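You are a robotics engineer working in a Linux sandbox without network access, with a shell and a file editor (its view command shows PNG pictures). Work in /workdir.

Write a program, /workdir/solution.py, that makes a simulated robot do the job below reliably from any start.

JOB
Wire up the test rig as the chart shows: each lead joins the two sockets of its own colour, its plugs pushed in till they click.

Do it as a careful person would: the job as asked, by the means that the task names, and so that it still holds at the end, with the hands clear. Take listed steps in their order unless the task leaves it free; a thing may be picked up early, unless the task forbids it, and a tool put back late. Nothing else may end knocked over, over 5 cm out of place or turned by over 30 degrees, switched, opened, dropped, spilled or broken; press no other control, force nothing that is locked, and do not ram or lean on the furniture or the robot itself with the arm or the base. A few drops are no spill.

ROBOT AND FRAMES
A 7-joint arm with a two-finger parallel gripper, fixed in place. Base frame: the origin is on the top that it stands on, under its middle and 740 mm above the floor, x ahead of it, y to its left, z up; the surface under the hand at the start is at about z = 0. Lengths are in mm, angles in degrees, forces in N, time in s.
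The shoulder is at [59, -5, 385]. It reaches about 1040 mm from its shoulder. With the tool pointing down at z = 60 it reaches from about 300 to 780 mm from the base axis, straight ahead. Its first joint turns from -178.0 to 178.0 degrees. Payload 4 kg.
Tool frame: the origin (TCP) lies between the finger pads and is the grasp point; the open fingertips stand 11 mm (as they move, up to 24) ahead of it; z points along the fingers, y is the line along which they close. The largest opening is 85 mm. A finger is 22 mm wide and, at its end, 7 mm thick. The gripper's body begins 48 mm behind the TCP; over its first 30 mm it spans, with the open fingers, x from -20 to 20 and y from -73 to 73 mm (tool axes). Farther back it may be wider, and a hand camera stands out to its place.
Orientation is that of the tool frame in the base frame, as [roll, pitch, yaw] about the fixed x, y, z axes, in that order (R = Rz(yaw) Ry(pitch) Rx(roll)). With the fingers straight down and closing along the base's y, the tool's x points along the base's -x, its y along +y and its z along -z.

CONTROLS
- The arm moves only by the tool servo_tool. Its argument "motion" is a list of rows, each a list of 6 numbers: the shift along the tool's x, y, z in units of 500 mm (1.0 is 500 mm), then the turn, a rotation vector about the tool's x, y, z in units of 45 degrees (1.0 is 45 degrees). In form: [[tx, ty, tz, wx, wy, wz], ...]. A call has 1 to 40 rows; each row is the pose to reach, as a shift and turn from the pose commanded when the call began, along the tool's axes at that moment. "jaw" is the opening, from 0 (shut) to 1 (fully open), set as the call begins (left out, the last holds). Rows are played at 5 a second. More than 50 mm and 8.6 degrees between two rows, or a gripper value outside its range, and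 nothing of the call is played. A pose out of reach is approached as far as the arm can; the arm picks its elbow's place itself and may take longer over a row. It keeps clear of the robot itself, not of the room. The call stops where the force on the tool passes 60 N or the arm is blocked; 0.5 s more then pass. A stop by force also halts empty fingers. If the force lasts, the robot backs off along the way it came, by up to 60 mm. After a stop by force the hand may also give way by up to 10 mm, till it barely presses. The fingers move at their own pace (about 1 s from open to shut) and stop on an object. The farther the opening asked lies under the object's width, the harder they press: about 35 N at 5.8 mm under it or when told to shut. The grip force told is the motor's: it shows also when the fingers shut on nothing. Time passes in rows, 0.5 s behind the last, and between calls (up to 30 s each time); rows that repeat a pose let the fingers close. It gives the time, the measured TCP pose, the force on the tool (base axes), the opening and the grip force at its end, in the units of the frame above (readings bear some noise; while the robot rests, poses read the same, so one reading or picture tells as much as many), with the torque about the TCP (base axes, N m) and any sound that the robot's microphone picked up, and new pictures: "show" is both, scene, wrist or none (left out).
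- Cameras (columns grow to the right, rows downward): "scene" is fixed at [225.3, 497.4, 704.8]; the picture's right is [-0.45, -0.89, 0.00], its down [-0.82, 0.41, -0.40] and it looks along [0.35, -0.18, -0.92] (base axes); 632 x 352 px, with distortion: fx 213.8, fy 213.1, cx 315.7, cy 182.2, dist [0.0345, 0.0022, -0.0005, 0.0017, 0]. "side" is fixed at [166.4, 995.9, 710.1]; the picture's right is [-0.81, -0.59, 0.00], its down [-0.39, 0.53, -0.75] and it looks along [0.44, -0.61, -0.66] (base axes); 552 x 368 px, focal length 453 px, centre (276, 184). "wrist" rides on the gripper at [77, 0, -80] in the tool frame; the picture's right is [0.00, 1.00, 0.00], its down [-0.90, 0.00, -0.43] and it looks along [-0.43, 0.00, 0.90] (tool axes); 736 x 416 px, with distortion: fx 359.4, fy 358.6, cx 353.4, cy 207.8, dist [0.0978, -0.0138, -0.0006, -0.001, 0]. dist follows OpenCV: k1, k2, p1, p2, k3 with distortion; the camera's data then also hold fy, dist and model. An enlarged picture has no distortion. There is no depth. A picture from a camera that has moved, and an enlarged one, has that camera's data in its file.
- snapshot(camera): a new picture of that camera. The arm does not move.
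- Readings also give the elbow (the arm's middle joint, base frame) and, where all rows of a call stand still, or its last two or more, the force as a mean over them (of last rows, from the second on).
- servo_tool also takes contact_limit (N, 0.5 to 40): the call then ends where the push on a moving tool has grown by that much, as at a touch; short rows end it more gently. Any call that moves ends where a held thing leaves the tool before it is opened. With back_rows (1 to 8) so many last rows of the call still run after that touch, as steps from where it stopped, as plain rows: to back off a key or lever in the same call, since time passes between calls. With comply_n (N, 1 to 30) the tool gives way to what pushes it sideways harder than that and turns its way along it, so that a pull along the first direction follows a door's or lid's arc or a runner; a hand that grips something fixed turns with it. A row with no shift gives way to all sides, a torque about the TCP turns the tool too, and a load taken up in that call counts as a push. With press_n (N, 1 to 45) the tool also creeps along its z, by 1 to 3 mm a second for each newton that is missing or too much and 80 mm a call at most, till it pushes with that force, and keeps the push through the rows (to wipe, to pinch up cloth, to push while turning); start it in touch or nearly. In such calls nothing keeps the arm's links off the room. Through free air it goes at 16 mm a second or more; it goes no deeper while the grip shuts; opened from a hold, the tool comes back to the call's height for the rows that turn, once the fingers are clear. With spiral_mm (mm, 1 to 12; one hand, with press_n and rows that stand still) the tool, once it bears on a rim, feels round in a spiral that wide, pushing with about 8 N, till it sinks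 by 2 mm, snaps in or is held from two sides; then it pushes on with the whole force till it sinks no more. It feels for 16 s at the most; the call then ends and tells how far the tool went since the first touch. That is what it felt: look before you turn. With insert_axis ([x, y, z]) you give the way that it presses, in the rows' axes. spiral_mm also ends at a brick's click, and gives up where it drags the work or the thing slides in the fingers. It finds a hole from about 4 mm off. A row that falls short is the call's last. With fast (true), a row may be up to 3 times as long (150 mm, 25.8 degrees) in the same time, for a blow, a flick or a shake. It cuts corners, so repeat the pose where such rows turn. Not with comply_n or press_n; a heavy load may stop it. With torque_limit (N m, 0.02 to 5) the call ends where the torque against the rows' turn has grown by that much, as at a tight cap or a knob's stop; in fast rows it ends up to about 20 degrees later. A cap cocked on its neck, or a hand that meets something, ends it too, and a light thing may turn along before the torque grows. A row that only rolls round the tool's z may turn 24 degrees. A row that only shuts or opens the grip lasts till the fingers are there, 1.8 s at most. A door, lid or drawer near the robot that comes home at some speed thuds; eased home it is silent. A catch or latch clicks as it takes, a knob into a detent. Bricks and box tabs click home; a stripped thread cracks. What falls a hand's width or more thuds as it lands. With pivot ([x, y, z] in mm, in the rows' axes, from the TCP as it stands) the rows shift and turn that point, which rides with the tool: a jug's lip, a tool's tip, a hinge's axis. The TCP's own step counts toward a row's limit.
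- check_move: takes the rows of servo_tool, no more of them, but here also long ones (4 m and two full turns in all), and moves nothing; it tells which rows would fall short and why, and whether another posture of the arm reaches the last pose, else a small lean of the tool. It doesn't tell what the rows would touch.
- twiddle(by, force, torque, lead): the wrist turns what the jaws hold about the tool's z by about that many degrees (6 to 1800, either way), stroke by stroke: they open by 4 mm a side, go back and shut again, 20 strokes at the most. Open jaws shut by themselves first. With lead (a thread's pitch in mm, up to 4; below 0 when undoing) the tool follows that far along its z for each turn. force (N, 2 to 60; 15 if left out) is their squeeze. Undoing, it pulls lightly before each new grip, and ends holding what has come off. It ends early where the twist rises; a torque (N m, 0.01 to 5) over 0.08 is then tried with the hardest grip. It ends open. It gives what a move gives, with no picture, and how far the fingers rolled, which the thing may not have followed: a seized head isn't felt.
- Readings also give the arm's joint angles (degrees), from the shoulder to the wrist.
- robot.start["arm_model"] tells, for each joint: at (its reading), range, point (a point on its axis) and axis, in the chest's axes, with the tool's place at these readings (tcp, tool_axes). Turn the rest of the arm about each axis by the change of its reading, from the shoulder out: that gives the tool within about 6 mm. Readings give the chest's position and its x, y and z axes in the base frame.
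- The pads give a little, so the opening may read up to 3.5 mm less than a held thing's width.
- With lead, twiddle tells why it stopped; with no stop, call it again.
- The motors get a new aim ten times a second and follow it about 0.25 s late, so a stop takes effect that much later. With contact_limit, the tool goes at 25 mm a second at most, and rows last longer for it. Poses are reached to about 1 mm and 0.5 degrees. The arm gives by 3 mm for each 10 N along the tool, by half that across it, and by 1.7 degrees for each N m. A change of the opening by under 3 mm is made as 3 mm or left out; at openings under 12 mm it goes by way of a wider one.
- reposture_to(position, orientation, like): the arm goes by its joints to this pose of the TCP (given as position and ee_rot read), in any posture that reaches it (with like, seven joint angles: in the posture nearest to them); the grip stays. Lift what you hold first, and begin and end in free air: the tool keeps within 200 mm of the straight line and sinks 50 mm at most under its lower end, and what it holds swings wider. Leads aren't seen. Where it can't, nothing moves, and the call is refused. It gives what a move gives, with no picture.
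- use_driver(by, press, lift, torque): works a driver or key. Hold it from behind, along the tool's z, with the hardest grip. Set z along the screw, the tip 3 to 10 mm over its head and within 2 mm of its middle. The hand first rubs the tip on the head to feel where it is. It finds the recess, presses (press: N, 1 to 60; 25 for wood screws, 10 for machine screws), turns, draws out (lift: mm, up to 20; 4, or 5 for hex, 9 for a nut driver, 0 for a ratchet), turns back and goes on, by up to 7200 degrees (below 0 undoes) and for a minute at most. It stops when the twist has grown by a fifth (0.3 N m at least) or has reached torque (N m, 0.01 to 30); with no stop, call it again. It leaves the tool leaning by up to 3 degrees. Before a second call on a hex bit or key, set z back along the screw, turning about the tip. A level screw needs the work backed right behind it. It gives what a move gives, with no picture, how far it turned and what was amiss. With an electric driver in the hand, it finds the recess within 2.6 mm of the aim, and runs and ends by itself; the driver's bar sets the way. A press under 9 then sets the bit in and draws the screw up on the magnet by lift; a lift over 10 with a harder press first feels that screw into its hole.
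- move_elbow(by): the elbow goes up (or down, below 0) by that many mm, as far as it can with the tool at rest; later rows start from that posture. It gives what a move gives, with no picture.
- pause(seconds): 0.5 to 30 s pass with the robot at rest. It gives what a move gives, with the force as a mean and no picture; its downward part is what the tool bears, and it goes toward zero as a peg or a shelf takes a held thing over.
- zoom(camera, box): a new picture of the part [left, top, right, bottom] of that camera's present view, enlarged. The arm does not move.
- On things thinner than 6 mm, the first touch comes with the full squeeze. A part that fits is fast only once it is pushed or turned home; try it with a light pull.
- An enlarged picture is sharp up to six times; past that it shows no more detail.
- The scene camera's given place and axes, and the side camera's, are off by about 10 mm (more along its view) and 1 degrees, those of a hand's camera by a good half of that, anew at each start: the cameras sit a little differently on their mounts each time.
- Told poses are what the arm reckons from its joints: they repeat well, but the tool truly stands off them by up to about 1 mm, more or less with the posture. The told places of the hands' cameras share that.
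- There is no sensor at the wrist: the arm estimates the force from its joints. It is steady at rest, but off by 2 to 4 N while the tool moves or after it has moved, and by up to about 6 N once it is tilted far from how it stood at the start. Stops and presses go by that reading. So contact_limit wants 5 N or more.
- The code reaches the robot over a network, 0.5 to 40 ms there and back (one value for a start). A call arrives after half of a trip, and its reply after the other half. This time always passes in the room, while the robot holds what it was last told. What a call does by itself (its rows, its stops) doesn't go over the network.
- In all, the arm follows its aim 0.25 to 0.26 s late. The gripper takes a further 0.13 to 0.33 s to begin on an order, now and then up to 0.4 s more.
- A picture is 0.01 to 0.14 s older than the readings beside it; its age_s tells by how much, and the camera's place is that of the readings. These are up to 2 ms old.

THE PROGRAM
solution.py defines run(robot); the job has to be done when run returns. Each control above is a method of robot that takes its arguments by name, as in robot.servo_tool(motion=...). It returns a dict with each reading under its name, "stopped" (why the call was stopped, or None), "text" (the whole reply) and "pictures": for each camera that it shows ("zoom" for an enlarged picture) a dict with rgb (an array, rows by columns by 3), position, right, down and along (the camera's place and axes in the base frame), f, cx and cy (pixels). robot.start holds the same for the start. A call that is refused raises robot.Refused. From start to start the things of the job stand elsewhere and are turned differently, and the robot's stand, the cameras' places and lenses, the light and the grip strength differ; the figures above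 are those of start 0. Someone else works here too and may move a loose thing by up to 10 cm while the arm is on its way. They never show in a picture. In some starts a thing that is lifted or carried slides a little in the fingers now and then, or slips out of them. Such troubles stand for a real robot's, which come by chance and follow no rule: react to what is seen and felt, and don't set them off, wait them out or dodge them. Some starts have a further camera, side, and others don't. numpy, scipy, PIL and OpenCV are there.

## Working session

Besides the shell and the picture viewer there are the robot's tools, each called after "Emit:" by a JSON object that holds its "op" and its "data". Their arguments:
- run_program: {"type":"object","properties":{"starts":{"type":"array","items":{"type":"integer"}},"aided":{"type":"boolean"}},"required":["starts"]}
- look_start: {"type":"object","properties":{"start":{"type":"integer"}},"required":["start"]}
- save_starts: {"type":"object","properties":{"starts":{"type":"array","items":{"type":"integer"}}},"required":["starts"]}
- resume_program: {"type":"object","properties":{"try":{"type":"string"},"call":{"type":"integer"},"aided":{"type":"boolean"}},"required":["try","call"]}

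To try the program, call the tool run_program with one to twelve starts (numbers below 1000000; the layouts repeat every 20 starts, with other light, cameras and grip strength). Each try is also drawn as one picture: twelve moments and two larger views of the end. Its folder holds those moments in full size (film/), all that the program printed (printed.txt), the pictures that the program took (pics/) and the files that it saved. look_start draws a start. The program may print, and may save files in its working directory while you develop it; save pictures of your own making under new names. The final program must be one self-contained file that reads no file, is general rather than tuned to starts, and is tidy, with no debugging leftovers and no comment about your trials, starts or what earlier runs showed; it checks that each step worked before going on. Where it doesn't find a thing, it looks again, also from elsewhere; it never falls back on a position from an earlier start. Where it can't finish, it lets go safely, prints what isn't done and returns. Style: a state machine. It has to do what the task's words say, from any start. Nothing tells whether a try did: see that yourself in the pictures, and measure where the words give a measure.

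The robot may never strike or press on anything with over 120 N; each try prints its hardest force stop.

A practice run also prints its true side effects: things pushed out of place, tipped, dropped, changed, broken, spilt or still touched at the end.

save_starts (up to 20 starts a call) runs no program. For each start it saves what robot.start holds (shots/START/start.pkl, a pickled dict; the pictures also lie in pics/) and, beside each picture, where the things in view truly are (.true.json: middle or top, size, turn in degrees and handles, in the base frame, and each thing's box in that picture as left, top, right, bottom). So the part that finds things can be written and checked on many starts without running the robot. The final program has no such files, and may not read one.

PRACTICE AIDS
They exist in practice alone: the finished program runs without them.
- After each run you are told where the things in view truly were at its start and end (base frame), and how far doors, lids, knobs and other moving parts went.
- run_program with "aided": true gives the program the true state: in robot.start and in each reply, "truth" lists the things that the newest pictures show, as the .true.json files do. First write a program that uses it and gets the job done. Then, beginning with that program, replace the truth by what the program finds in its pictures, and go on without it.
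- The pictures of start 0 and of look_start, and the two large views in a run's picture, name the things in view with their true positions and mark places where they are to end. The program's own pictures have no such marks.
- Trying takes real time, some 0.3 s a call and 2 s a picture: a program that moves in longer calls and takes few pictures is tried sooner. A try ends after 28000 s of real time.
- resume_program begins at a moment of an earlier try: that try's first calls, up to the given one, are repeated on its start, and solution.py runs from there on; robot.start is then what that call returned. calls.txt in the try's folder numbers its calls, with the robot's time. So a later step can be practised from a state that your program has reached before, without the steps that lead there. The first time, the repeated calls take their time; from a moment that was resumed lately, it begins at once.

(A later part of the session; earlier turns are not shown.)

```bash
cd /workdir && cat src/z_debug.py; cat dev/build.sh dev/lv.py dev/lg.sh dev/maps.py dev/vs.py dev/crop.py dev/ed.py; ls dev; ls -d */ | head -50
```

```text
import pickle, time, functools
np.set_printoptions(precision=1,suppress=True,linewidth=200)
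_log=open('log.txt','w')
def LOG(*a): print(*a,file=_log,flush=True)
_n=[0]; _calls=[0]; _J=[None]
_vinit=View.__init__
def _init(self,picture,mount=np.zeros(6),hand=None):
    _vinit(self,picture,mount,hand)
    _n[0]+=1; self.n=_n[0]
    pic=dict(picture); pic['rgb']=cv2.imencode('.png',np.asarray(picture['rgb']),[cv2.IMWRITE_PNG_COMPRESSION,1])[1]
    pickle.dump((pic,mount,None if hand is None else (hand[0].position,hand[0].axes,hand[1])),open(f'v{_n[0]:03d}.pkl','wb'))
View.__init__=_init
def _sd(p):
    j=_J[0]
    return j.rig.frame.to_local(p) if j.rig is not None else p
def _pl(p):
    j=_J[0]
    return f'{p.colour}{_sd(p.centre)} h{wrap(bearing(-p.axis)-(j.rig.heading if j.rig else 0)):.0f} p{p.pitch:.0f} sc{p.score:.2f}'
def _wrap(name,show):
    f=globals()[name]
    def g(*a,**k):
        r=f(*a,**k); t=show(r,*a,**k)
        if t: LOG('    ',name,t)
        return r
    globals()[name]=g
def _tk(t):
    j=_J[0]
    return _pl(t.plug)+' '+t.kind+(f' park {t.spot}' if t.spot is not None else f' -> {j.rig.along(t.socket):.0f}')
_quiet=[False]
def _gr(r,arm,rig,bench,task):
    if _quiet[0]: return None
    if r is None: return _tk(task)+' None'
    h=task.plug.in_frame(r.pose)
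    return f'{_tk(task)} cost {r.cost:.2f} held {h.centre} lean {h.pitch:.0f} roll {np.degrees(np.arcsin(r.pose.axes[2,1])):.0f}'+_true(task.plug)
_wrap('plan_grip',_gr)
_T=[None]
def _true(p,hand=None):
    if not _T[0]: return ''
    T=_T[0]['things'] if isinstance(_T[0],dict) else _T[0]
    T=[t for t in T if t['name']==p.colour+' plug']
    if not T: return ''
    t=min(T,key=lambda t:np.linalg.norm(np.array(t['centre'])-p.centre))
    q=Plug(p.colour,np.array(t['centre']),direction(t['yaw']+90,t['tilt']-90))
    if hand is not None:
        q=q.in_frame(hand); return f' TRUE {q.centre} p{q.pitch:.0f}'
    return f' ERR {(p.centre-q.centre)@_J[0].rig.frame.axes} h{wrap(bearing(p.axis)-bearing(q.axis)):.0f} p{p.pitch-q.pitch:.0f}'
_wrap('fit_held_plug',lambda h,v,hand,b:f'v{v.n} {b.centre} p{b.pitch:.1f} -> {h.centre} p{h.pitch:.1f} sc{h.score:.2f}'+_true(h.in_base(hand),hand))
_nt=next_tasks
def next_tasks(*a):
    r=list(_nt(*a)); LOG('     options',' | '.join(f'{c:.1f} {t.plug.colour[0]}{_J[0].rig.along(t.plug):.0f}'+(f'P{t.spot}' if t.spot is not None else '') for c,t in sorted(r,key=lambda x:x[0])[:5])); return r
_bt=Job.best_task
def _best(self):
    _quiet[0]=True; t=_bt(self); _quiet[0]=False; LOG('     TASK',t and _tk(t)); return t
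Job.best_task=_best
_wrap('hole_offset',lambda r,v,*a:f'v{v.n} {r if r is None else round(r,2)}')
_wrap('calibrate',lambda r,*a:r[0] and f'mount {r[1]} at {r[0].frame.position} {r[0].heading:.2f} '+' '.join(f'{s.colour[0]}{r[0].frame.to_local(s.centre)}' for s in r[0].sockets))
_seat=[]
_wrap('plug_at_socket',lambda r,v,rig,s:r and _seat.append(f'{s.colour[0]}{rig.along(s):.0f}:{r.score:.2f}/{s.gap(r):.1f}'))
_wrap('measure_seating',lambda r,v,rig:f'{[x.n for x in v]} '+' '.join(f'{s.colour[0]}{rig.along(s):.0f}:{s.gap(p):.1f}/{p.pitch:.0f}' for s,p in r.items()))
_rb=Job.read_bench
def _read(self,views,*a,**k):
    b=_rb(self,views,*a,**k)
    if _seat: LOG('     seats',' '.join(_seat)); _seat.clear()
    LOG('     bench',[v.n for v in views],'; '.join(_pl(p) for p in b.plugs))
    pickle.dump(dict(frame=(self.rig.frame.position,self.rig.frame.axes),sockets=[(s.colour,s.centre,s.filled) for s in self.rig.sockets],
        plugs=[(p.colour,p.centre,p.axis,p.score) for p in b.plugs],cords={c:v.astype(np.float32) for c,v in b.cords.items()},views=[v.n for v in views]),open(f'b{views[0].n:03d}.pkl','wb'))
    return b
Job.read_bench=_read
class _Robot:
    def __init__(s,r): s._r=r
    def __getattr__(s,n):
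        f=getattr(s._r,n)
        if not callable(f) or n=='Refused': return f
        def g(**k):
            _calls[0]+=1; r=f(**k)
            if r.get('pictures') and 'truth' in r: _T[0]=r['truth']
            if n=='servo_tool' and (r['stopped'] or r.get('heard') or 'press_n' in k):
                LOG(f"     call {_calls[0]} stop: {str(r['stopped']).replace('the force on the tool changed by as much as was asked','LIMIT').split('; the commanded')[0]} | heard {r.get('heard')} F{r['contact_force']} w{r['grip_width']} at {_sd(np.array(r['position']))}")
            return r
        return g
def run(robot):
    import traceback
    j=_J[0]=Job(_Robot(robot)); state=j.locate; trace=[]
    while state:
        name=state.__name__; c=_calls[0]
        if name in('look_over','lay_down','back_off','finish','survey','verify'): LOG(f'[{name}] call {c} t={j.arm.reading["time"]} v{_n[0]} cpu {time.process_time():.0f}')
        try: state=state()
        except Exception:
            LOG(traceback.format_exc()); trace.append('FAULT'); state=None if state==j.finish else j.again(j.recover)
        trace.append({'look_over':'ov','locate':'lo'}.get(name,name[:2]))
        if name=='probe' and _calls[0]-c>2: trace[-1]+=str((_calls[0]-c+1)//3)
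        if state==j.approach: trace.append('\n'+j.task.plug.colour[0].upper()+{HAUL:'c',PARK:'p',PRESS_HOME:'h',PLUG_IN:''}[j.task.kind])
        if _seat: LOG('     seats',' '.join(_seat)); _seat.clear()
        if name in('probe','push') and j.task.socket: LOG(f'     after {name}: tip-socket {(j.arm.pose.to_base(j.held.tip)-j.task.socket.centre)@j.rig.frame.axes} rot {j.arm.reading["ee_rot"]}')
    t=' '.join(trace).replace(' ap gr ca in al pr pu re','+').replace(' ap gr ca la re','_').replace(' ov ch \n',' \n').replace(' \n',', ')
    print(t); LOG('TRACE',t); j.report()
#!/bin/bash
cd /workdir
if [ "$1" = final ]; then cat src/[a-y]_*.py > solution.py; else cat src/[a-z]_*.py > solution.py; fi
python3 -c "import ast;ast.parse(open('solution.py').read())"
import sys; sys.path.insert(0,'dev')
import pickle,glob,time,json,os
_src=''.join(open(f).read() for f in sorted(glob.glob('src/[a-y]_*.py'))); exec(_src)
from mont import mont
def loadpic(path):
    pic,mount,hand=pickle.load(open(path,'rb'))
    pic=dict(pic); pic['rgb']=cv2.imdecode(pic['rgb'],1)
    return pic,mount,hand
def load(path,mount=None):
    pic,m,hand=loadpic(path)
    v=View(pic,m if mount is None else mount,None if hand is None else (Pose(hand[0],hand[1]),hand[2]))
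    v.bgr=pic['rgb'][:,:,::-1].copy(); v.hand=hand; v.mountv=m
    return v
def truth(s):
    T={}
    for f in glob.glob(f'shots/{s%20}/pics/*.true.json'):
        for t in json.load(open(f))['things']:
            if 'plug' in t['name']: T[(t['name'].split()[0],tuple(t['centre']))]=t['yaw']
    return T
BGR={'red':(40,40,230),'green':(40,170,40),'blue':(230,110,40),'yellow':(0,190,220)}
def draw_map(rig,cords,plugs=(),sc=1.0):
    im=np.full((int(420*sc),int(860*sc),3),255,np.uint8)
    P=lambda s,d:(int((s+460)*sc),int((340-d)*sc))
    cv2.line(im,P(-460,0),P(400,0),(0,0,0),1)
    for c,pts in cords.items():
        for s,d,z in rig.frame.to_local(pts):
            cv2.circle(im,P(s,d),0 if sc<1.5 else 1,BGR[c] if z<7 else tuple(int(v*.45) for v in BGR[c]),-1)
            cv2.circle(im,P(s,-75+z),0,BGR[c],-1)
    for k in rig.sockets:
        s,d,z=rig.frame.to_local(k.centre); cv2.circle(im,P(s,-8),int(5*sc),BGR[k.colour],-1 if k.filled else 1)
    for p in plugs:
        a,b=rig.frame.to_local([p.centre-14*p.axis,p.tip]); cv2.arrowedLine(im,P(*a[:2]),P(*b[:2]),(0,0,0),1,tipLength=.25)
    return im
def load_bench(f):
    b=pickle.load(open(f,'rb'))
    rig=Rig(Pose(*b['frame']),[Socket(*s) for s in b['sockets']])
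    return rig,Bench([Plug(*p) for p in b['plugs']],{c:v.astype(float) for c,v in b['cords'].items()}),b['views']
#!/bin/bash
# lg.sh RUN from to : log of tasks from..to (1-based)
grep -v "bench \|seats\|options" /workdir/runs/$1/log.txt | sed 's/stopped in row/r/; s/plug in/in/; s/     */ /' | awk -v a=$2 -v b=$3 '/TASK/{c++} c>=a&&c<=b' | cut -c1-${4:-200}
exec(open('dev/lv.py').read())
run=sys.argv[1]; ims=[]
lo,hi=(int(sys.argv[2]),int(sys.argv[3])) if len(sys.argv)>3 else (0,9999)
for f in sorted(glob.glob(f'runs/{run}/b*.pkl')):
    rig,b,vs=load_bench(f)
    if len(vs)<4 or not lo<=vs[0]<=hi: continue
    im=draw_map(rig,b.cords,b.plugs,0.75); cv2.putText(im,str(vs[0]),(5,20),0,.6,(0,0,0),1); cv2.rectangle(im,(0,0),im.shape[1::-1],(0,0,0),1); ims.append(im)
mont(ims[:12],'dev/a.png',3,645,315)
exec(open('dev/lv.py').read())
run=sys.argv[1]; cols=int(sys.argv[2]); ims=[]
for n in sys.argv[3:]:
    im=loadpic(f'runs/{run}/v{int(n):03d}.pkl')[0]['rgb'][:,:,::-1].copy(); cv2.putText(im,n,(5,20),0,.7,(0,255,255),2); ims.append(im)
w=min(736,1800//cols); mont(ims,'dev/b.png',cols,w,w*416//736)
exec(open('dev/lv.py').read())
# crop.py RUN half  n:s:d ...
run=sys.argv[1]; half=float(sys.argv[2]); ims=[]
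rig=load_bench(sorted(glob.glob(f'runs/{run}/b*.pkl'))[0])[0]
for a in sys.argv[3:]:
    n,s,d=map(float,a.split(':')); v=load(f'runs/{run}/v{int(n):03d}.pkl')
    g=np.linspace(-half,half,420); S,D=np.meshgrid(s+g,d-g)
    px=v.project(rig.frame.to_base(np.stack([S,D,np.full_like(S,4)],-1))).astype(np.float32)
    im=cv2.remap(v.bgr,px[...,0],px[...,1],cv2.INTER_CUBIC); cv2.putText(im,a,(5,20),0,.6,(0,255,255),2); ims.append(im)
mont(ims,'dev/b.png',min(4,len(ims)),420,420)
def sub(path, old, new, count=1):
    s=open(path).read()
    assert s.count(old)>=1, (path, old)
    assert count!=1 or s.count(old)==1, (path, old, s.count(old))
    open(path,'w').write(s.replace(old,new))
a.png
b.png
base.py
build.sh
crop.py
draw.py
ed.py
lg.sh
lv.py
m_scene_0.png
m_scene_12.png
m_scene_18.png
m_scene_6.png
m_side_0.png
m_side_12.png
m_side_18.png
m_side_6.png
m_wrist_0.png
m_wrist_12.png
m_wrist_18.png
m_wrist_6.png
maps.py
mont.py
t1.py
t10.py
t11.py
t12.py
t13.py
t14.py
t15.py
t16.py
t17.py
t2.py
t3.py
t4.py
t5.py
t6.py
t7.py
t8.py
t9.py
vs.py
dev/
pics/
runs/
shots/
src/
start0/
```

```bash
cd /workdir && ls runs; for d in runs/*; do echo $d $(grep -h TRACE $d/log.txt 2>/dev/null | cut -c1-400); done | tail -30
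```

```text
002_start0
003_start0
004_start0
005_start0
006_start0
006_start10
006_start13
006_start17
006_start19
006_start3
007_start0
008_start0
008_start1
009_start1
010_start0
011_start1
012_start2
012_start3
012_start4
012_start5
013_start10
013_start3
013_start6
013_start7
013_start8
013_start9
014_start11
014_start12
014_start13
014_start14
014_start15
014_start16
014_start17
014_start18
014_start19
runs/006_start10
runs/006_start13
runs/006_start17
runs/006_start19
runs/006_start3
runs/007_start0
runs/008_start0 TRACE lo su, Rp_, Rp_, G+, G+, B ap gr ca in al pu ba ca in al pu re, Y+, Y+, B+, B+, R+, R+ ch fi
runs/008_start1 TRACE lo su, Bp_, Bp_, G+, G+, Y+, Y+, R+, R+, B+, B+, B ap gr pu ba re, B ap gr pu ba re ch fi
runs/009_start1
runs/010_start0
runs/011_start1
runs/012_start2 TRACE lo su, Bp_, Bp_, G+ ov ve ch, G+ ov ve ch, Y+ ov ve ch, Y+ ov ve ch, R+ ov ve ch, R+ ov ve ch, B+ ov ve ch, B+ ov ve fi
runs/012_start3 TRACE lo su su su fi
runs/012_start4 TRACE lo su, Bp_, G+ ov ve ch, G+ ov ve ch, Y+ ov ve ch, Y ap gr ca in al ba ca in al ba la re ov ve ch, Y+ ov ve ch, R+ ov ve ch, R+ ov ve ch, B+ ov ve ch, B+ ov ve fi
runs/012_start5 TRACE lo su, Bp_, G+ ov ve ch, G+ ov ve ch, Y+ ov ve ch, Y ap gr ca in al ba ca in al ba la re ov ve ch, Y+ ov ve ch, R+ ov ve ch, R+ ov ve ch, B+ ov ve ch, B+ ov ve fi
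runs/013_start10 TRACE lo su, R+, R+, Bp_, Bp_, G+, G+, Y+, Y ap gr re, Y+, B+, B+ ov ve fi
runs/013_start3 TRACE lo su, R+, R+, B+, B+ ov ve, Bh ap gr pu re, G+, G+, Y ap gr ca in la re, Y+, Y+ ov ve fi
runs/013_start6 TRACE lo su, R+, R+, Bp_, G+, G ap gr ca in la re, G+, Y+, Y_ ov ve ch, R+, Y+, B+, B+ ov ve fi
runs/013_start7 TRACE lo su, Yp_, Yp_, R+, R+, B+, B+, G+, G+, Y+, Y ap gr re, Y+ ov ve fi
runs/013_start8 TRACE lo su, Bp_, Bp_, G+, G+, Y+, Y+, R+ ov ve, Rh ap gr pu re, R+, B+, B+ ov ve fi
runs/013_start9 TRACE lo su, Bp_, G+, Rp_, G ap gr ca in la re, G+, Y+, Y+, R+, B+, B ap gr re, B+ ov ve, Bh ap gr pu re, Rc ap ov ch, Rc ap, Rc ap, Rc ap, Rc ap, Rc ap, Rc ap, Rc ap gr la re ov ve, Bh ap gr pu re ov ve ch, R+, Rc_ ov ve ch, R+, Rc_ ov ve ch, R+, Rc_, Rc_, Rc_, R+ ov ve, Rh ap gr pu re ov ve fi
runs/014_start11 TRACE lo su, R+, R+, Bp_, G+, G+, Y+, Y_, Y+, B ap gr ca in al pr2 pu re, B ap gr ca in la re, B+ ov ve, Rh ap gr pu re ov ve fi
runs/014_start12 TRACE lo su, Rp_, G+, Rp_, G ap gr ca in al pr2 pu re, B ap gr ca in al pr2 pu re, B+, Y ap gr ca in la re, Y+, Y+, Rc_, R+, Rc ap gr la re, Rc_, Rc_, Rc_, Rc_, Rc_ ov ve ch, R+, Rc_, R+ ov ve fi
runs/014_start13 TRACE lo su, Yp_, R+, R+, B+, B+, G+, G+, Y+, Y+ ov ve fi
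runs/014_start14 TRACE lo su, R+, R+, Bp_, Bp_, G ap gr ca in la re, G+, Bp_, G+, Y ap gr ca in la re, Y+, Y+, B_, B+, B+ ov ch, B ap gr ca in la re ov ch ov ch ov ch fi
runs/014_start15 TRACE lo su su su, Bp_, Bp_, G ap gr ca in la re, G+, G ap gr ca in la re, G+, Y ap gr ca in al pr2 pu re, Y+, R+, R+, B+, B+ ov ve fi
runs/014_start16 TRACE lo su, R+, R+, B+, B+, G+, Y+, Y ap gr re, Y+, Gc_, G ap gr ca in la re, Gc_, Gc_, G+ ov ve fi
runs/014_start17 TRACE lo su, Yp_, Yp_, R ap gr ca in al pr2 pu re, R+, B+, B+ ov ve, Bh ap gr pu re, Y+, Y+, G ap gr re, G ap gr ca in la re, G ap gr re, G ap gr re, G ap gr ca in la re, G ap gr ca in la re, G+, G+ ov ve fi
runs/014_start18 TRACE lo su, R+, R+, Bp_, G+, G+, Y+, Y_, Y ap gr ca in la re, Y+, B+, Bc_, Bc_, Bc_, Bc_, Bc_, Bc_ ov ve, Rh ap gr pu re ov ve ch, R+, Bc_, B ap gr ca in la re, Bc_, B+ ov ve fi
runs/014_start19 TRACE lo su, Bp_, G+, G+, Y+, Y+, R+, R+, B+, B+ ov ve fi
```

```bash
cd /workdir; ls runs/$(ls runs | tail -1) | head -20
```

```text
b014.pkl
b018.pkl
b022.pkl
b026.pkl
b032.pkl
b036.pkl
b042.pkl
b046.pkl
b052.pkl
b056.pkl
b062.pkl
b066.pkl
b072.pkl
b076.pkl
b082.pkl
b086.pkl
b092.pkl
b096.pkl
b102.pkl
calls.txt
```

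```bash
cd /workdir && python3 dev/maps.py 014_start14 && dev/lg.sh 014_start14 3 30 220 | head -120
```

```text
 TASK blue[-267.5  134.5    6.4] h-36 p1 sc1.00 park park [-315.  135.]
 plan_grip blue[-267.9  134.4    6.4] h-36 p1 sc1.00 park park [-315.  135.] cost 0.00 held [-5.   0.  19.3] lean -1 roll -0 ERR [0.3 0.7 0.4] h-0 p0
 plan_grip blue[-268.1  134.2    6.4] h-36 p1 sc1.00 park park [-315.  135.] cost 0.00 held [-5.   0.  19.3] lean -1 roll 0 ERR [0.2 0.5 0.4] h-0 p0
[lay_down] call 111 t=157.2 v42 cpu 21
[look_over] call 114 t=162.3 v42 cpu 21
 TASK blue[-216.    89.1    6.4] h-14 p1 sc1.00 park park [-255.  135.]
 plan_grip blue[-215.8   88.6    6.4] h-16 p1 sc1.00 park park [-255.  135.] cost 0.00 held [-5.  -0.  19.3] lean -1 roll 0 ERR [ 0.4 -0.1 -0.6] h-1 p3
 plan_grip blue[-216.2   88.4    6.4] h-15 p1 sc0.95 park park [-255.  135.] cost 0.00 held [-5.   0.  19.3] lean -1 roll 0 ERR [ 0.1 -0.3 -0.6] h-0 p3
[lay_down] call 136 t=192.5 v50 cpu 25
[look_over] call 139 t=197.6 v50 cpu 25
 TASK green[-112.8   64.6    6.4] h32 p1 sc1.00 in -> -260
 plan_grip green[-112.8   64.1    6.4] h32 p1 sc1.00 in -> -260 cost 0.00 held [-5.  -0.  19.3] lean -1 roll 0 ERR [0.5 0.5 0.4] h0 p0
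 plan_grip green[-113.6   64.1    6.4] h32 p1 sc1.00 in -> -260 cost 0.00 held [-5.   0.  19.3] lean -1 roll -0 ERR [-0.3  0.4  0.4] h0 p0
 fit_held_plug v59 [-4.9  0.  20.1] p-1.2 -> [-6.   0.7 20.1] p-7.5 sc0.97 TRUE [-5.   0.2 19.8] p-1
[lay_down] call 162 t=230.7 v59 cpu 30
[look_over] call 166 t=236.8 v59 cpu 30
 TASK green[-58.8 106.    6.4] h39 p1 sc1.00 in -> -22
 plan_grip green[-58.8 105.5   6.4] h39 p1 sc1.00 in -> -22 cost 0.00 held [-5.   0.  19.3] lean -1 roll 0 ERR [0.5 0.9 0.4] h0 p0
 plan_grip green[-58.9 105.1   6.4] h39 p1 sc1.00 in -> -22 cost 0.00 held [-5.  -0.  19.3] lean -1 roll 0 ERR [0.3 0.4 0.4] h0 p0
 fit_held_plug v68 [-4.   0.  20.3] p-1.2 -> [-4.   0.2 20.3] p-1.5 sc0.96 TRUE [-4.  -0.2 20.7] p-1
 hole_offset v69 0.09
 call 194 stop: r 12: LIMIT | heard None F[0.8, 1.5, -1.2] w12.5 at [-22.6  23.   60.3]
 after probe: tip-socket [-0.3 -4.7  0.2] rot [179.9, -0.8, 90.1]
 call 195 stop: r 18: LIMIT | heard snap F[0.1, 1.3, -0.4] w12.5 at [-22.4  17.6  60.4]
 after push: tip-socket [  0.2 -10.1   0.3] rot [179.7, -0.9, 90.6]
[look_over] call 197 t=282.4 v69 cpu 36
 TASK blue[-231.7  123.3    6.4] h-42 p1 sc0.99 park park [-255.  135.]
 plan_grip blue[-231.7  123.1    6.4] h-44 p1 sc1.00 park park [-255.  135.] cost 0.00 held [-5.   0.  19.3] lean -1 roll 0 ERR [ 0.5 -0.6 -1.6] h-2 p5
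 plan_grip blue[-232.1  123.     6.4] h-42 p1 sc1.00 park park [-255.  135.] cost 0.00 held [-5.   0.  19.3] lean -1 roll 0 ERR [ 0.2 -0.6 -1.6] h-0 p5
[lay_down] call 219 t=311.1 v77 cpu 40
[look_over] call 222 t=316.1 v77 cpu 40
 TASK green[-221.    73.4    6.4] h-43 p1 sc0.99 in -> -260
 plan_grip green[-221.2   73.3    6.4] h-43 p1 sc1.00 in -> -260 cost 0.00 held [-5.  -0.  19.3] lean -1 roll 0 ERR [0.1 0.7 0.4] h-0 p0
 plan_grip green[-221.3   73.1    6.4] h-43 p1 sc0.99 in -> -260 cost 0.00 held [-5.  -0.  19.3] lean -1 roll 0 ERR [-0.   0.4  0.4] h-0 p0
 fit_held_plug v86 [-4.6  0.  18.9] p-1.4 -> [-5.1  0.2 18.9] p-1.6 sc0.92 TRUE [-5.1 -0.4 19.1] p-1
 hole_offset v87 -0.2
 call 250 stop: r 12: LIMIT | heard None F[-0.2, 2.0, -1.1] w12.5 at [-260.3   24.2   59. ]
 after probe: tip-socket [ 0.1 -4.6  0.4] rot [179.8, -0.9, 90.3]
 call 251 stop: r 18: LIMIT | heard snap F[0.7, 1.4, -0.7] w12.5 at [-260.4   18.7   59.2]
 after push: tip-socket [ -0.1 -10.    0.4] rot [179.8, -1.2, 90.1]
[look_over] call 253 t=360.2 v87 cpu 46
 TASK yellow[268.8  87.3   6.4] h-2 p1 sc1.00 in -> -66
 plan_grip yellow[268.6  87.    6.4] h-1 p1 sc1.00 in -> -66 cost 5.63 held [-4.9  0.  22.2] lean -13 roll 8 ERR [-0.2  0.5  0.4] h-0 p0
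 plan_grip yellow[268.8  86.8   6.4] h-1 p1 sc1.00 in -> -66 cost 5.63 held [-4.9  0.  22.2] lean -13 roll 8 ERR [0.  0.3 0.4] h-0 p0
 fit_held_plug v96 [-4.4 -0.  23.3] p-13.7 -> [-9.3 -0.9 23.3] p-25.1 sc1.00 TRUE [-8.4  0.  23.4] p-21
[lay_down] call 278 t=408.0 v96 cpu 52
[look_over] call 282 t=414.3 v96 cpu 52
 TASK yellow[-104.3   75.3    6.4] h-41 p1 sc1.00 in -> -160
 plan_grip yellow[-104.5   75.1    6.4] h-41 p1 sc1.00 in -> -160 cost 0.00 held [-5.   0.  19.3] lean -1 roll 0 ERR [0.8 0.4 0.4] h180 p0
 plan_grip yellow[-104.3   75.     6.4] h-41 p1 sc1.00 in -> -160 cost 0.00 held [-5.  -0.  19.3] lean -1 roll 0 ERR [0.9 0.4 0.4] h180 p0
 fit_held_plug v105 [-5.1 -0.  19.2] p-1.6 -> [-5.8  0.1 19.2] p-1.6 sc1.00 TRUE [-5.2  0.  19.6] p3
 hole_offset v106 0.35
 call 310 stop: r 11: LIMIT | heard None F[-1.3, -1.1, 0.3] w12.5 at [-160.1   24.9   59.2]
 after probe: tip-socket [ 0.  -4.6  0.2] rot [-179.8, -1.0, 90.1]
 call 311 stop: r 18: LIMIT | heard snap F[-1.1, 1.0, -1.4] w12.5 at [-160.3   19.1   59.5]
 after push: tip-socket [ -0.  -10.2   0.3] rot [179.9, -1.4, 90.2]
[look_over] call 313 t=459.2 v106 cpu 57
 TASK yellow[ 40.2 159.3   6.4] h74 p1 sc1.00 in -> -66
 plan_grip yellow[ 40.  159.2   6.4] h74 p1 sc1.00 in -> -66 cost 0.00 held [-5.  -0.  19.3] lean -1 roll 0 ERR [0.3 0.6 0.4] h-180 p0
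 plan_grip yellow[ 40.  159.1   6.4] h74 p1 sc1.00 in -> -66 cost 0.00 held [-5.  -0.  19.3] lean -1 roll 0 ERR [0.2 0.5 0.4] h180 p0
 fit_held_plug v115 [-4.9  0.  19.2] p-1.4 -> [-5.3  0.4 19.2] p-1.6 sc1.00 TRUE [-5.2 -0.5 19.3] p1
 hole_offset v116 0.2
 call 341 stop: r 13: LIMIT | heard None F[0.4, 1.2, -2.0] w12.5 at [-66.4  23.6  58.8]
 after probe: tip-socket [ 0.2 -5.4 -0.1] rot [179.8, -0.8, 90.4]
 call 342 stop: r 17: LIMIT | heard snap F[0.3, 0.9, -0.9] w12.5 at [-66.2  18.4  59.2]
 after push: tip-socket [  0.4 -10.5   0.2] rot [179.8, -1.0, 90.4]
[look_over] call 344 t=506.9 v116 cpu 62
 TASK blue[-322.3  103.7    6.4] h-58 p1 sc0.86 in -> 260
 plan_grip blue[-322.5  103.3    6.4] h-60 p1 sc0.97 in -> 260 cost 2.79 held [-2.  -2.5 19.5] lean 3 roll 0 ERR [-0.2 -0.4 -0.6] h0 p4
 plan_grip blue[-322.9  103.1    6.4] h-58 p1 sc0.86 in -> 260 cost 2.38 held [-2.  -2.5 19.5] lean 3 roll -0 ERR [-0.7 -0.6 -0.6] h2 p4
 call 368 stop: r 6: the held thing left the tool | heard None F[0.6, -0.1, -1.4] w0.0 at [211.7 114.2  85.9]
[lay_down] call 368 t=560.1 v124 cpu 66
[look_over] call 370 t=562.3 v124 cpu 66
 TASK blue[-89.6 197.2   6.4] h-103 p1 sc1.00 in -> 22
 plan_grip blue[-89.8 197.3   6.4] h-103 p1 sc1.00 in -> 22 cost 0.00 held [-5.   0.  19.3] lean -1 roll -0 ERR [0.4 0.7 0.4] h180 p0
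 plan_grip blue[-90.3 196.8   6.4] h-103 p1 sc1.00 in -> 22 cost 0.00 held [-5.   0.  19.3] lean -1 roll 0 ERR [-0.   0.1  0.4] h-180 p0
 fit_held_plug v133 [-4.8  0.  18.8] p-1.5 -> [-5.7  0.3 18.8] p-1.7 sc1.00 TRUE [-5.  -0.  18.3] p1
 hole_offset v134 0.0
 call 398 stop: r 12: LIMIT | heard None F[2.8, 2.7, -1.5] w12.5 at [21.8 25.6 58.5]
 after probe: tip-socket [ 0.2 -3.9  0. ] rot [179.8, -0.9, 90.1]
 call 399 stop: r 19: LIMIT | heard snap F[2.4, 1.7, -0.5] w12.5 at [21.7 18.1 58.5]
 after push: tip-socket [  0.4 -11.3  -0.2] rot [179.6, -1.3, 90.4]
[look_over] call 401 t=612.6 v134 cpu 70
 TASK blue[150.4 225.    9.8] h45 p0 sc0.80 in -> 260
 plan_grip blue[151.4 223.6   6.4] h47 p1 sc0.94 in -> 260 cost 2.09 held [-5.   0.  21.8] lean -1 roll 10 ERR [ 0.6 -1.  -1.6] h-5 p6
 plan_grip blue[151.8 224.3   6.4] h45 p1 sc0.91 in -> 260 cost 2.09 held [-5.   0.  21.8] lean -1 roll 10 ERR [ 1.  -0.3 -1.6] h-7 p6
 fit_held_plug v143 [-5.4  0.  22. ] p-1.6 -> [-8.2 -0.7 22. ] p-1.5 sc0.95 TRUE [-4.3  0.4 20.8] p6
 hole_offset v144 1.09
 call 429 stop: r 11: LIMIT | heard None F[-2.6, 0.5, 0.4] w12.5 at [256.9  27.2  62.2]
 after probe: tip-socket [-0.7 -4.7  0.6] rot [171.9, -0.6, 89.9]
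 call 430 stop: r 18: LIMIT | heard None F[-0.3, 0.6, -0.3] w12.5 at [256.2  22.2  62.3]
 after push: tip-socket [-0.8 -9.6  0.5] rot [171.6, -0.9, 90.9]
[look_over] call 432 t=660.8 v144 cpu 74
 TASK None
[look_over] call 441 t=667.9 v148 cpu 78
 TASK blue[266.8  97.8   6.4] h50 p1 sc1.00 in -> 260
 plan_grip blue[266.6  97.5   6.4] h51 p1 sc1.00 in -> 260 cost 48.84 held [-10.2  -2.5  29.8] lean 23 roll 8 ERR [-0.2  0.   0.4] h3 p0
 plan_grip blue[266.4  98.    6.4] h50 p1 sc1.00 in -> 260 cost 55.17 held [-2.  -2.5 24.1] lean 11 roll 10 ERR [-0.3  0.4  0.4] h2 p0
 fit_held_plug v157 [-2.5 -0.  23.7] p10.5 -> [-2.6  0.1 23.7] p10.4 sc1.00 TRUE [-2.5 -0.2 24.1] p11
[lay_down] call 464 t=699.9 v157 cpu 84
[look_over] call 468 t=706.9 v157 cpu 84
 TASK None
[look_over] call 477 t=714.4 v161 cpu 87
 TASK None
[look_over] call 486 t=724.6 v165 cpu 91
 TASK None
[finish] call 495 t=736.0 v169 cpu 95
TRACE lo su, R+, R+, Bp_, Bp_, G ap gr ca in la re, G+, Bp_, G+, Y ap gr ca in la re, Y+, Y+, B_, B+, B+ ov ch, B ap gr ca in la re ov ch ov ch ov ch fi
```

View /workdir/dev/a.png

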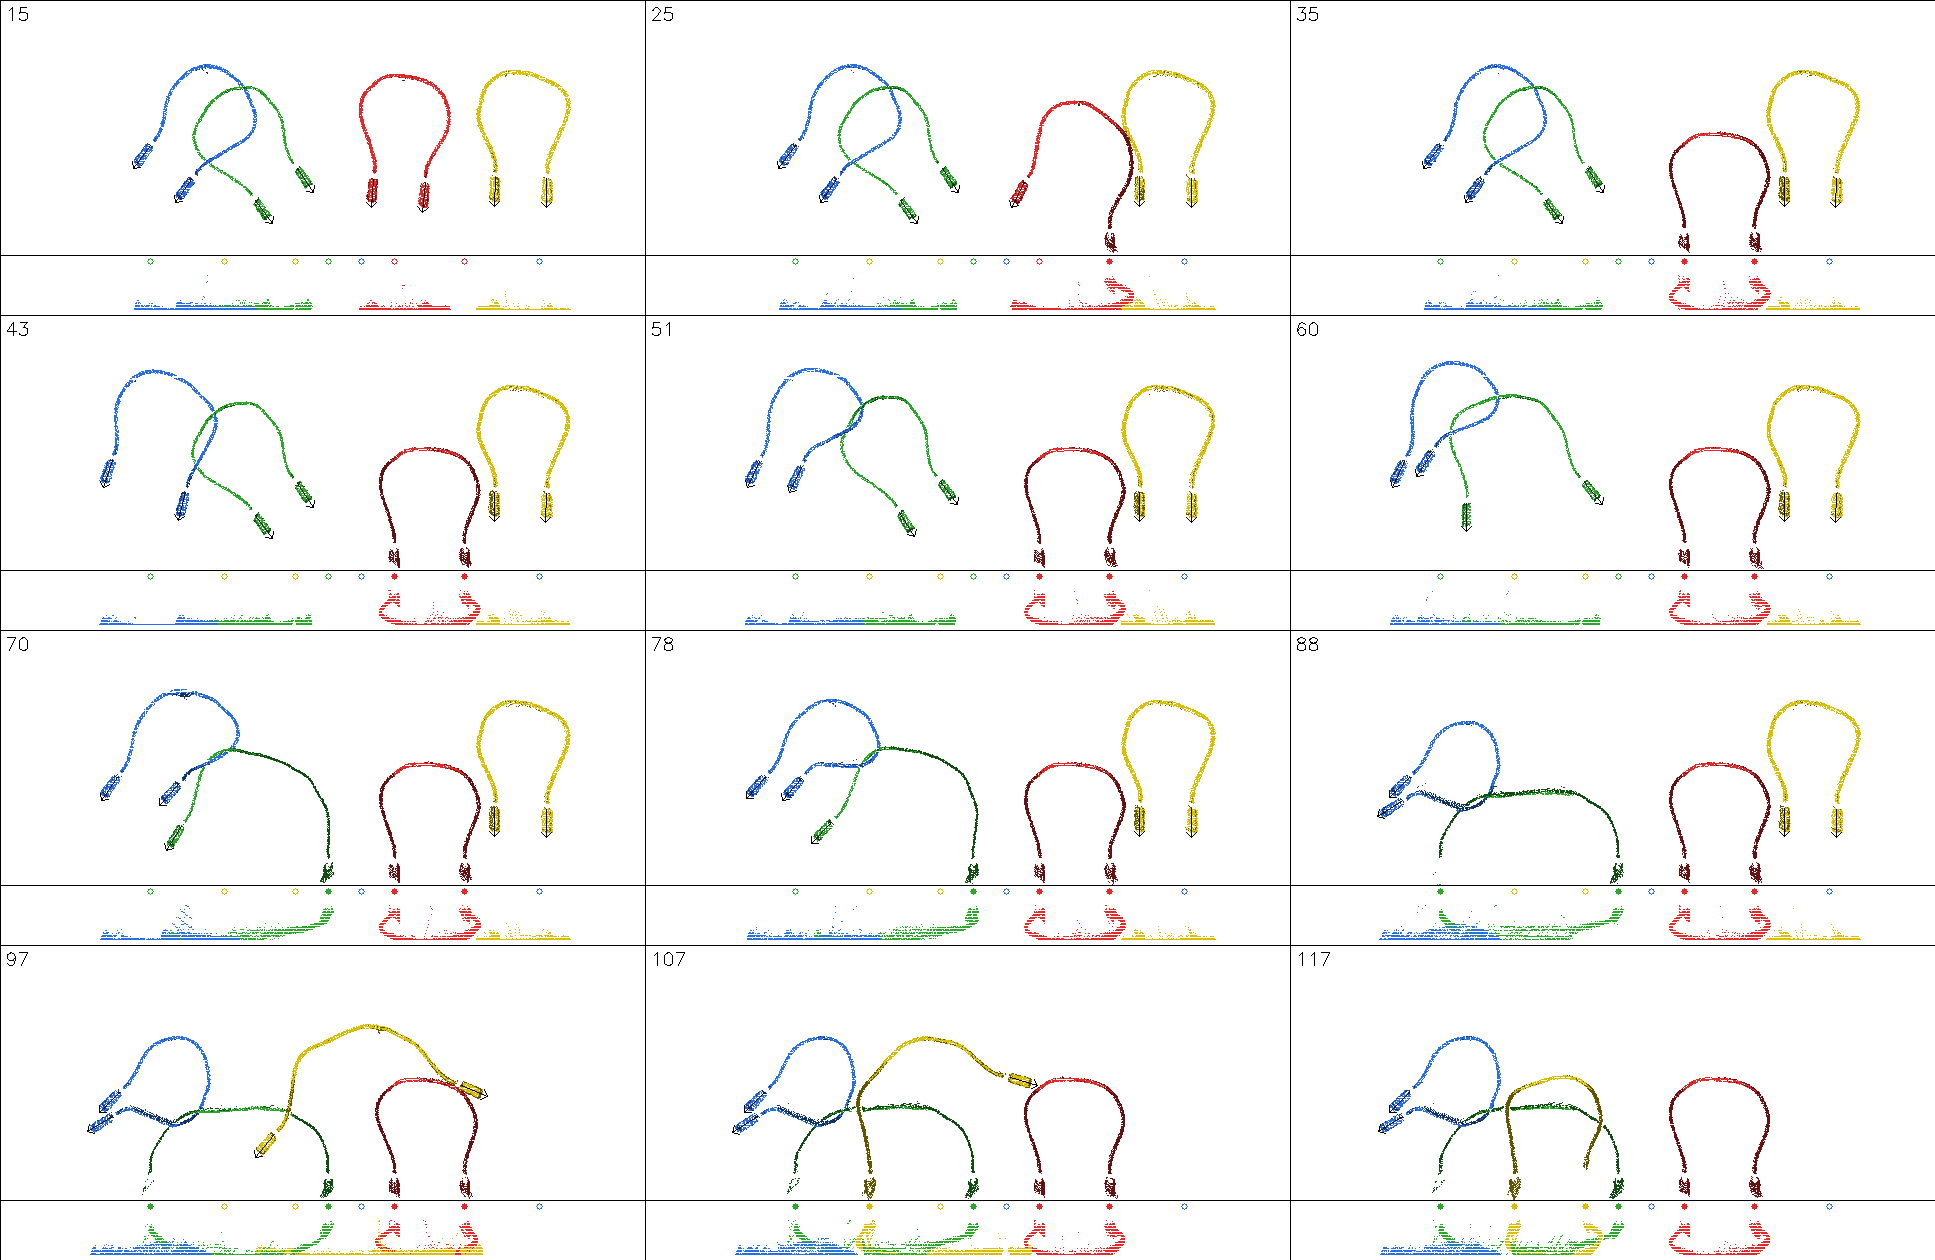

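```bash
cd /workdir && python3 dev/maps.py 014_start14 120 200 && cp dev/a.png dev/c.png && python3 dev/maps.py 014_start18 40 200; python3 dev/vs.py 014_start14 2 135 136 145 158
```

```text
(no output)
```

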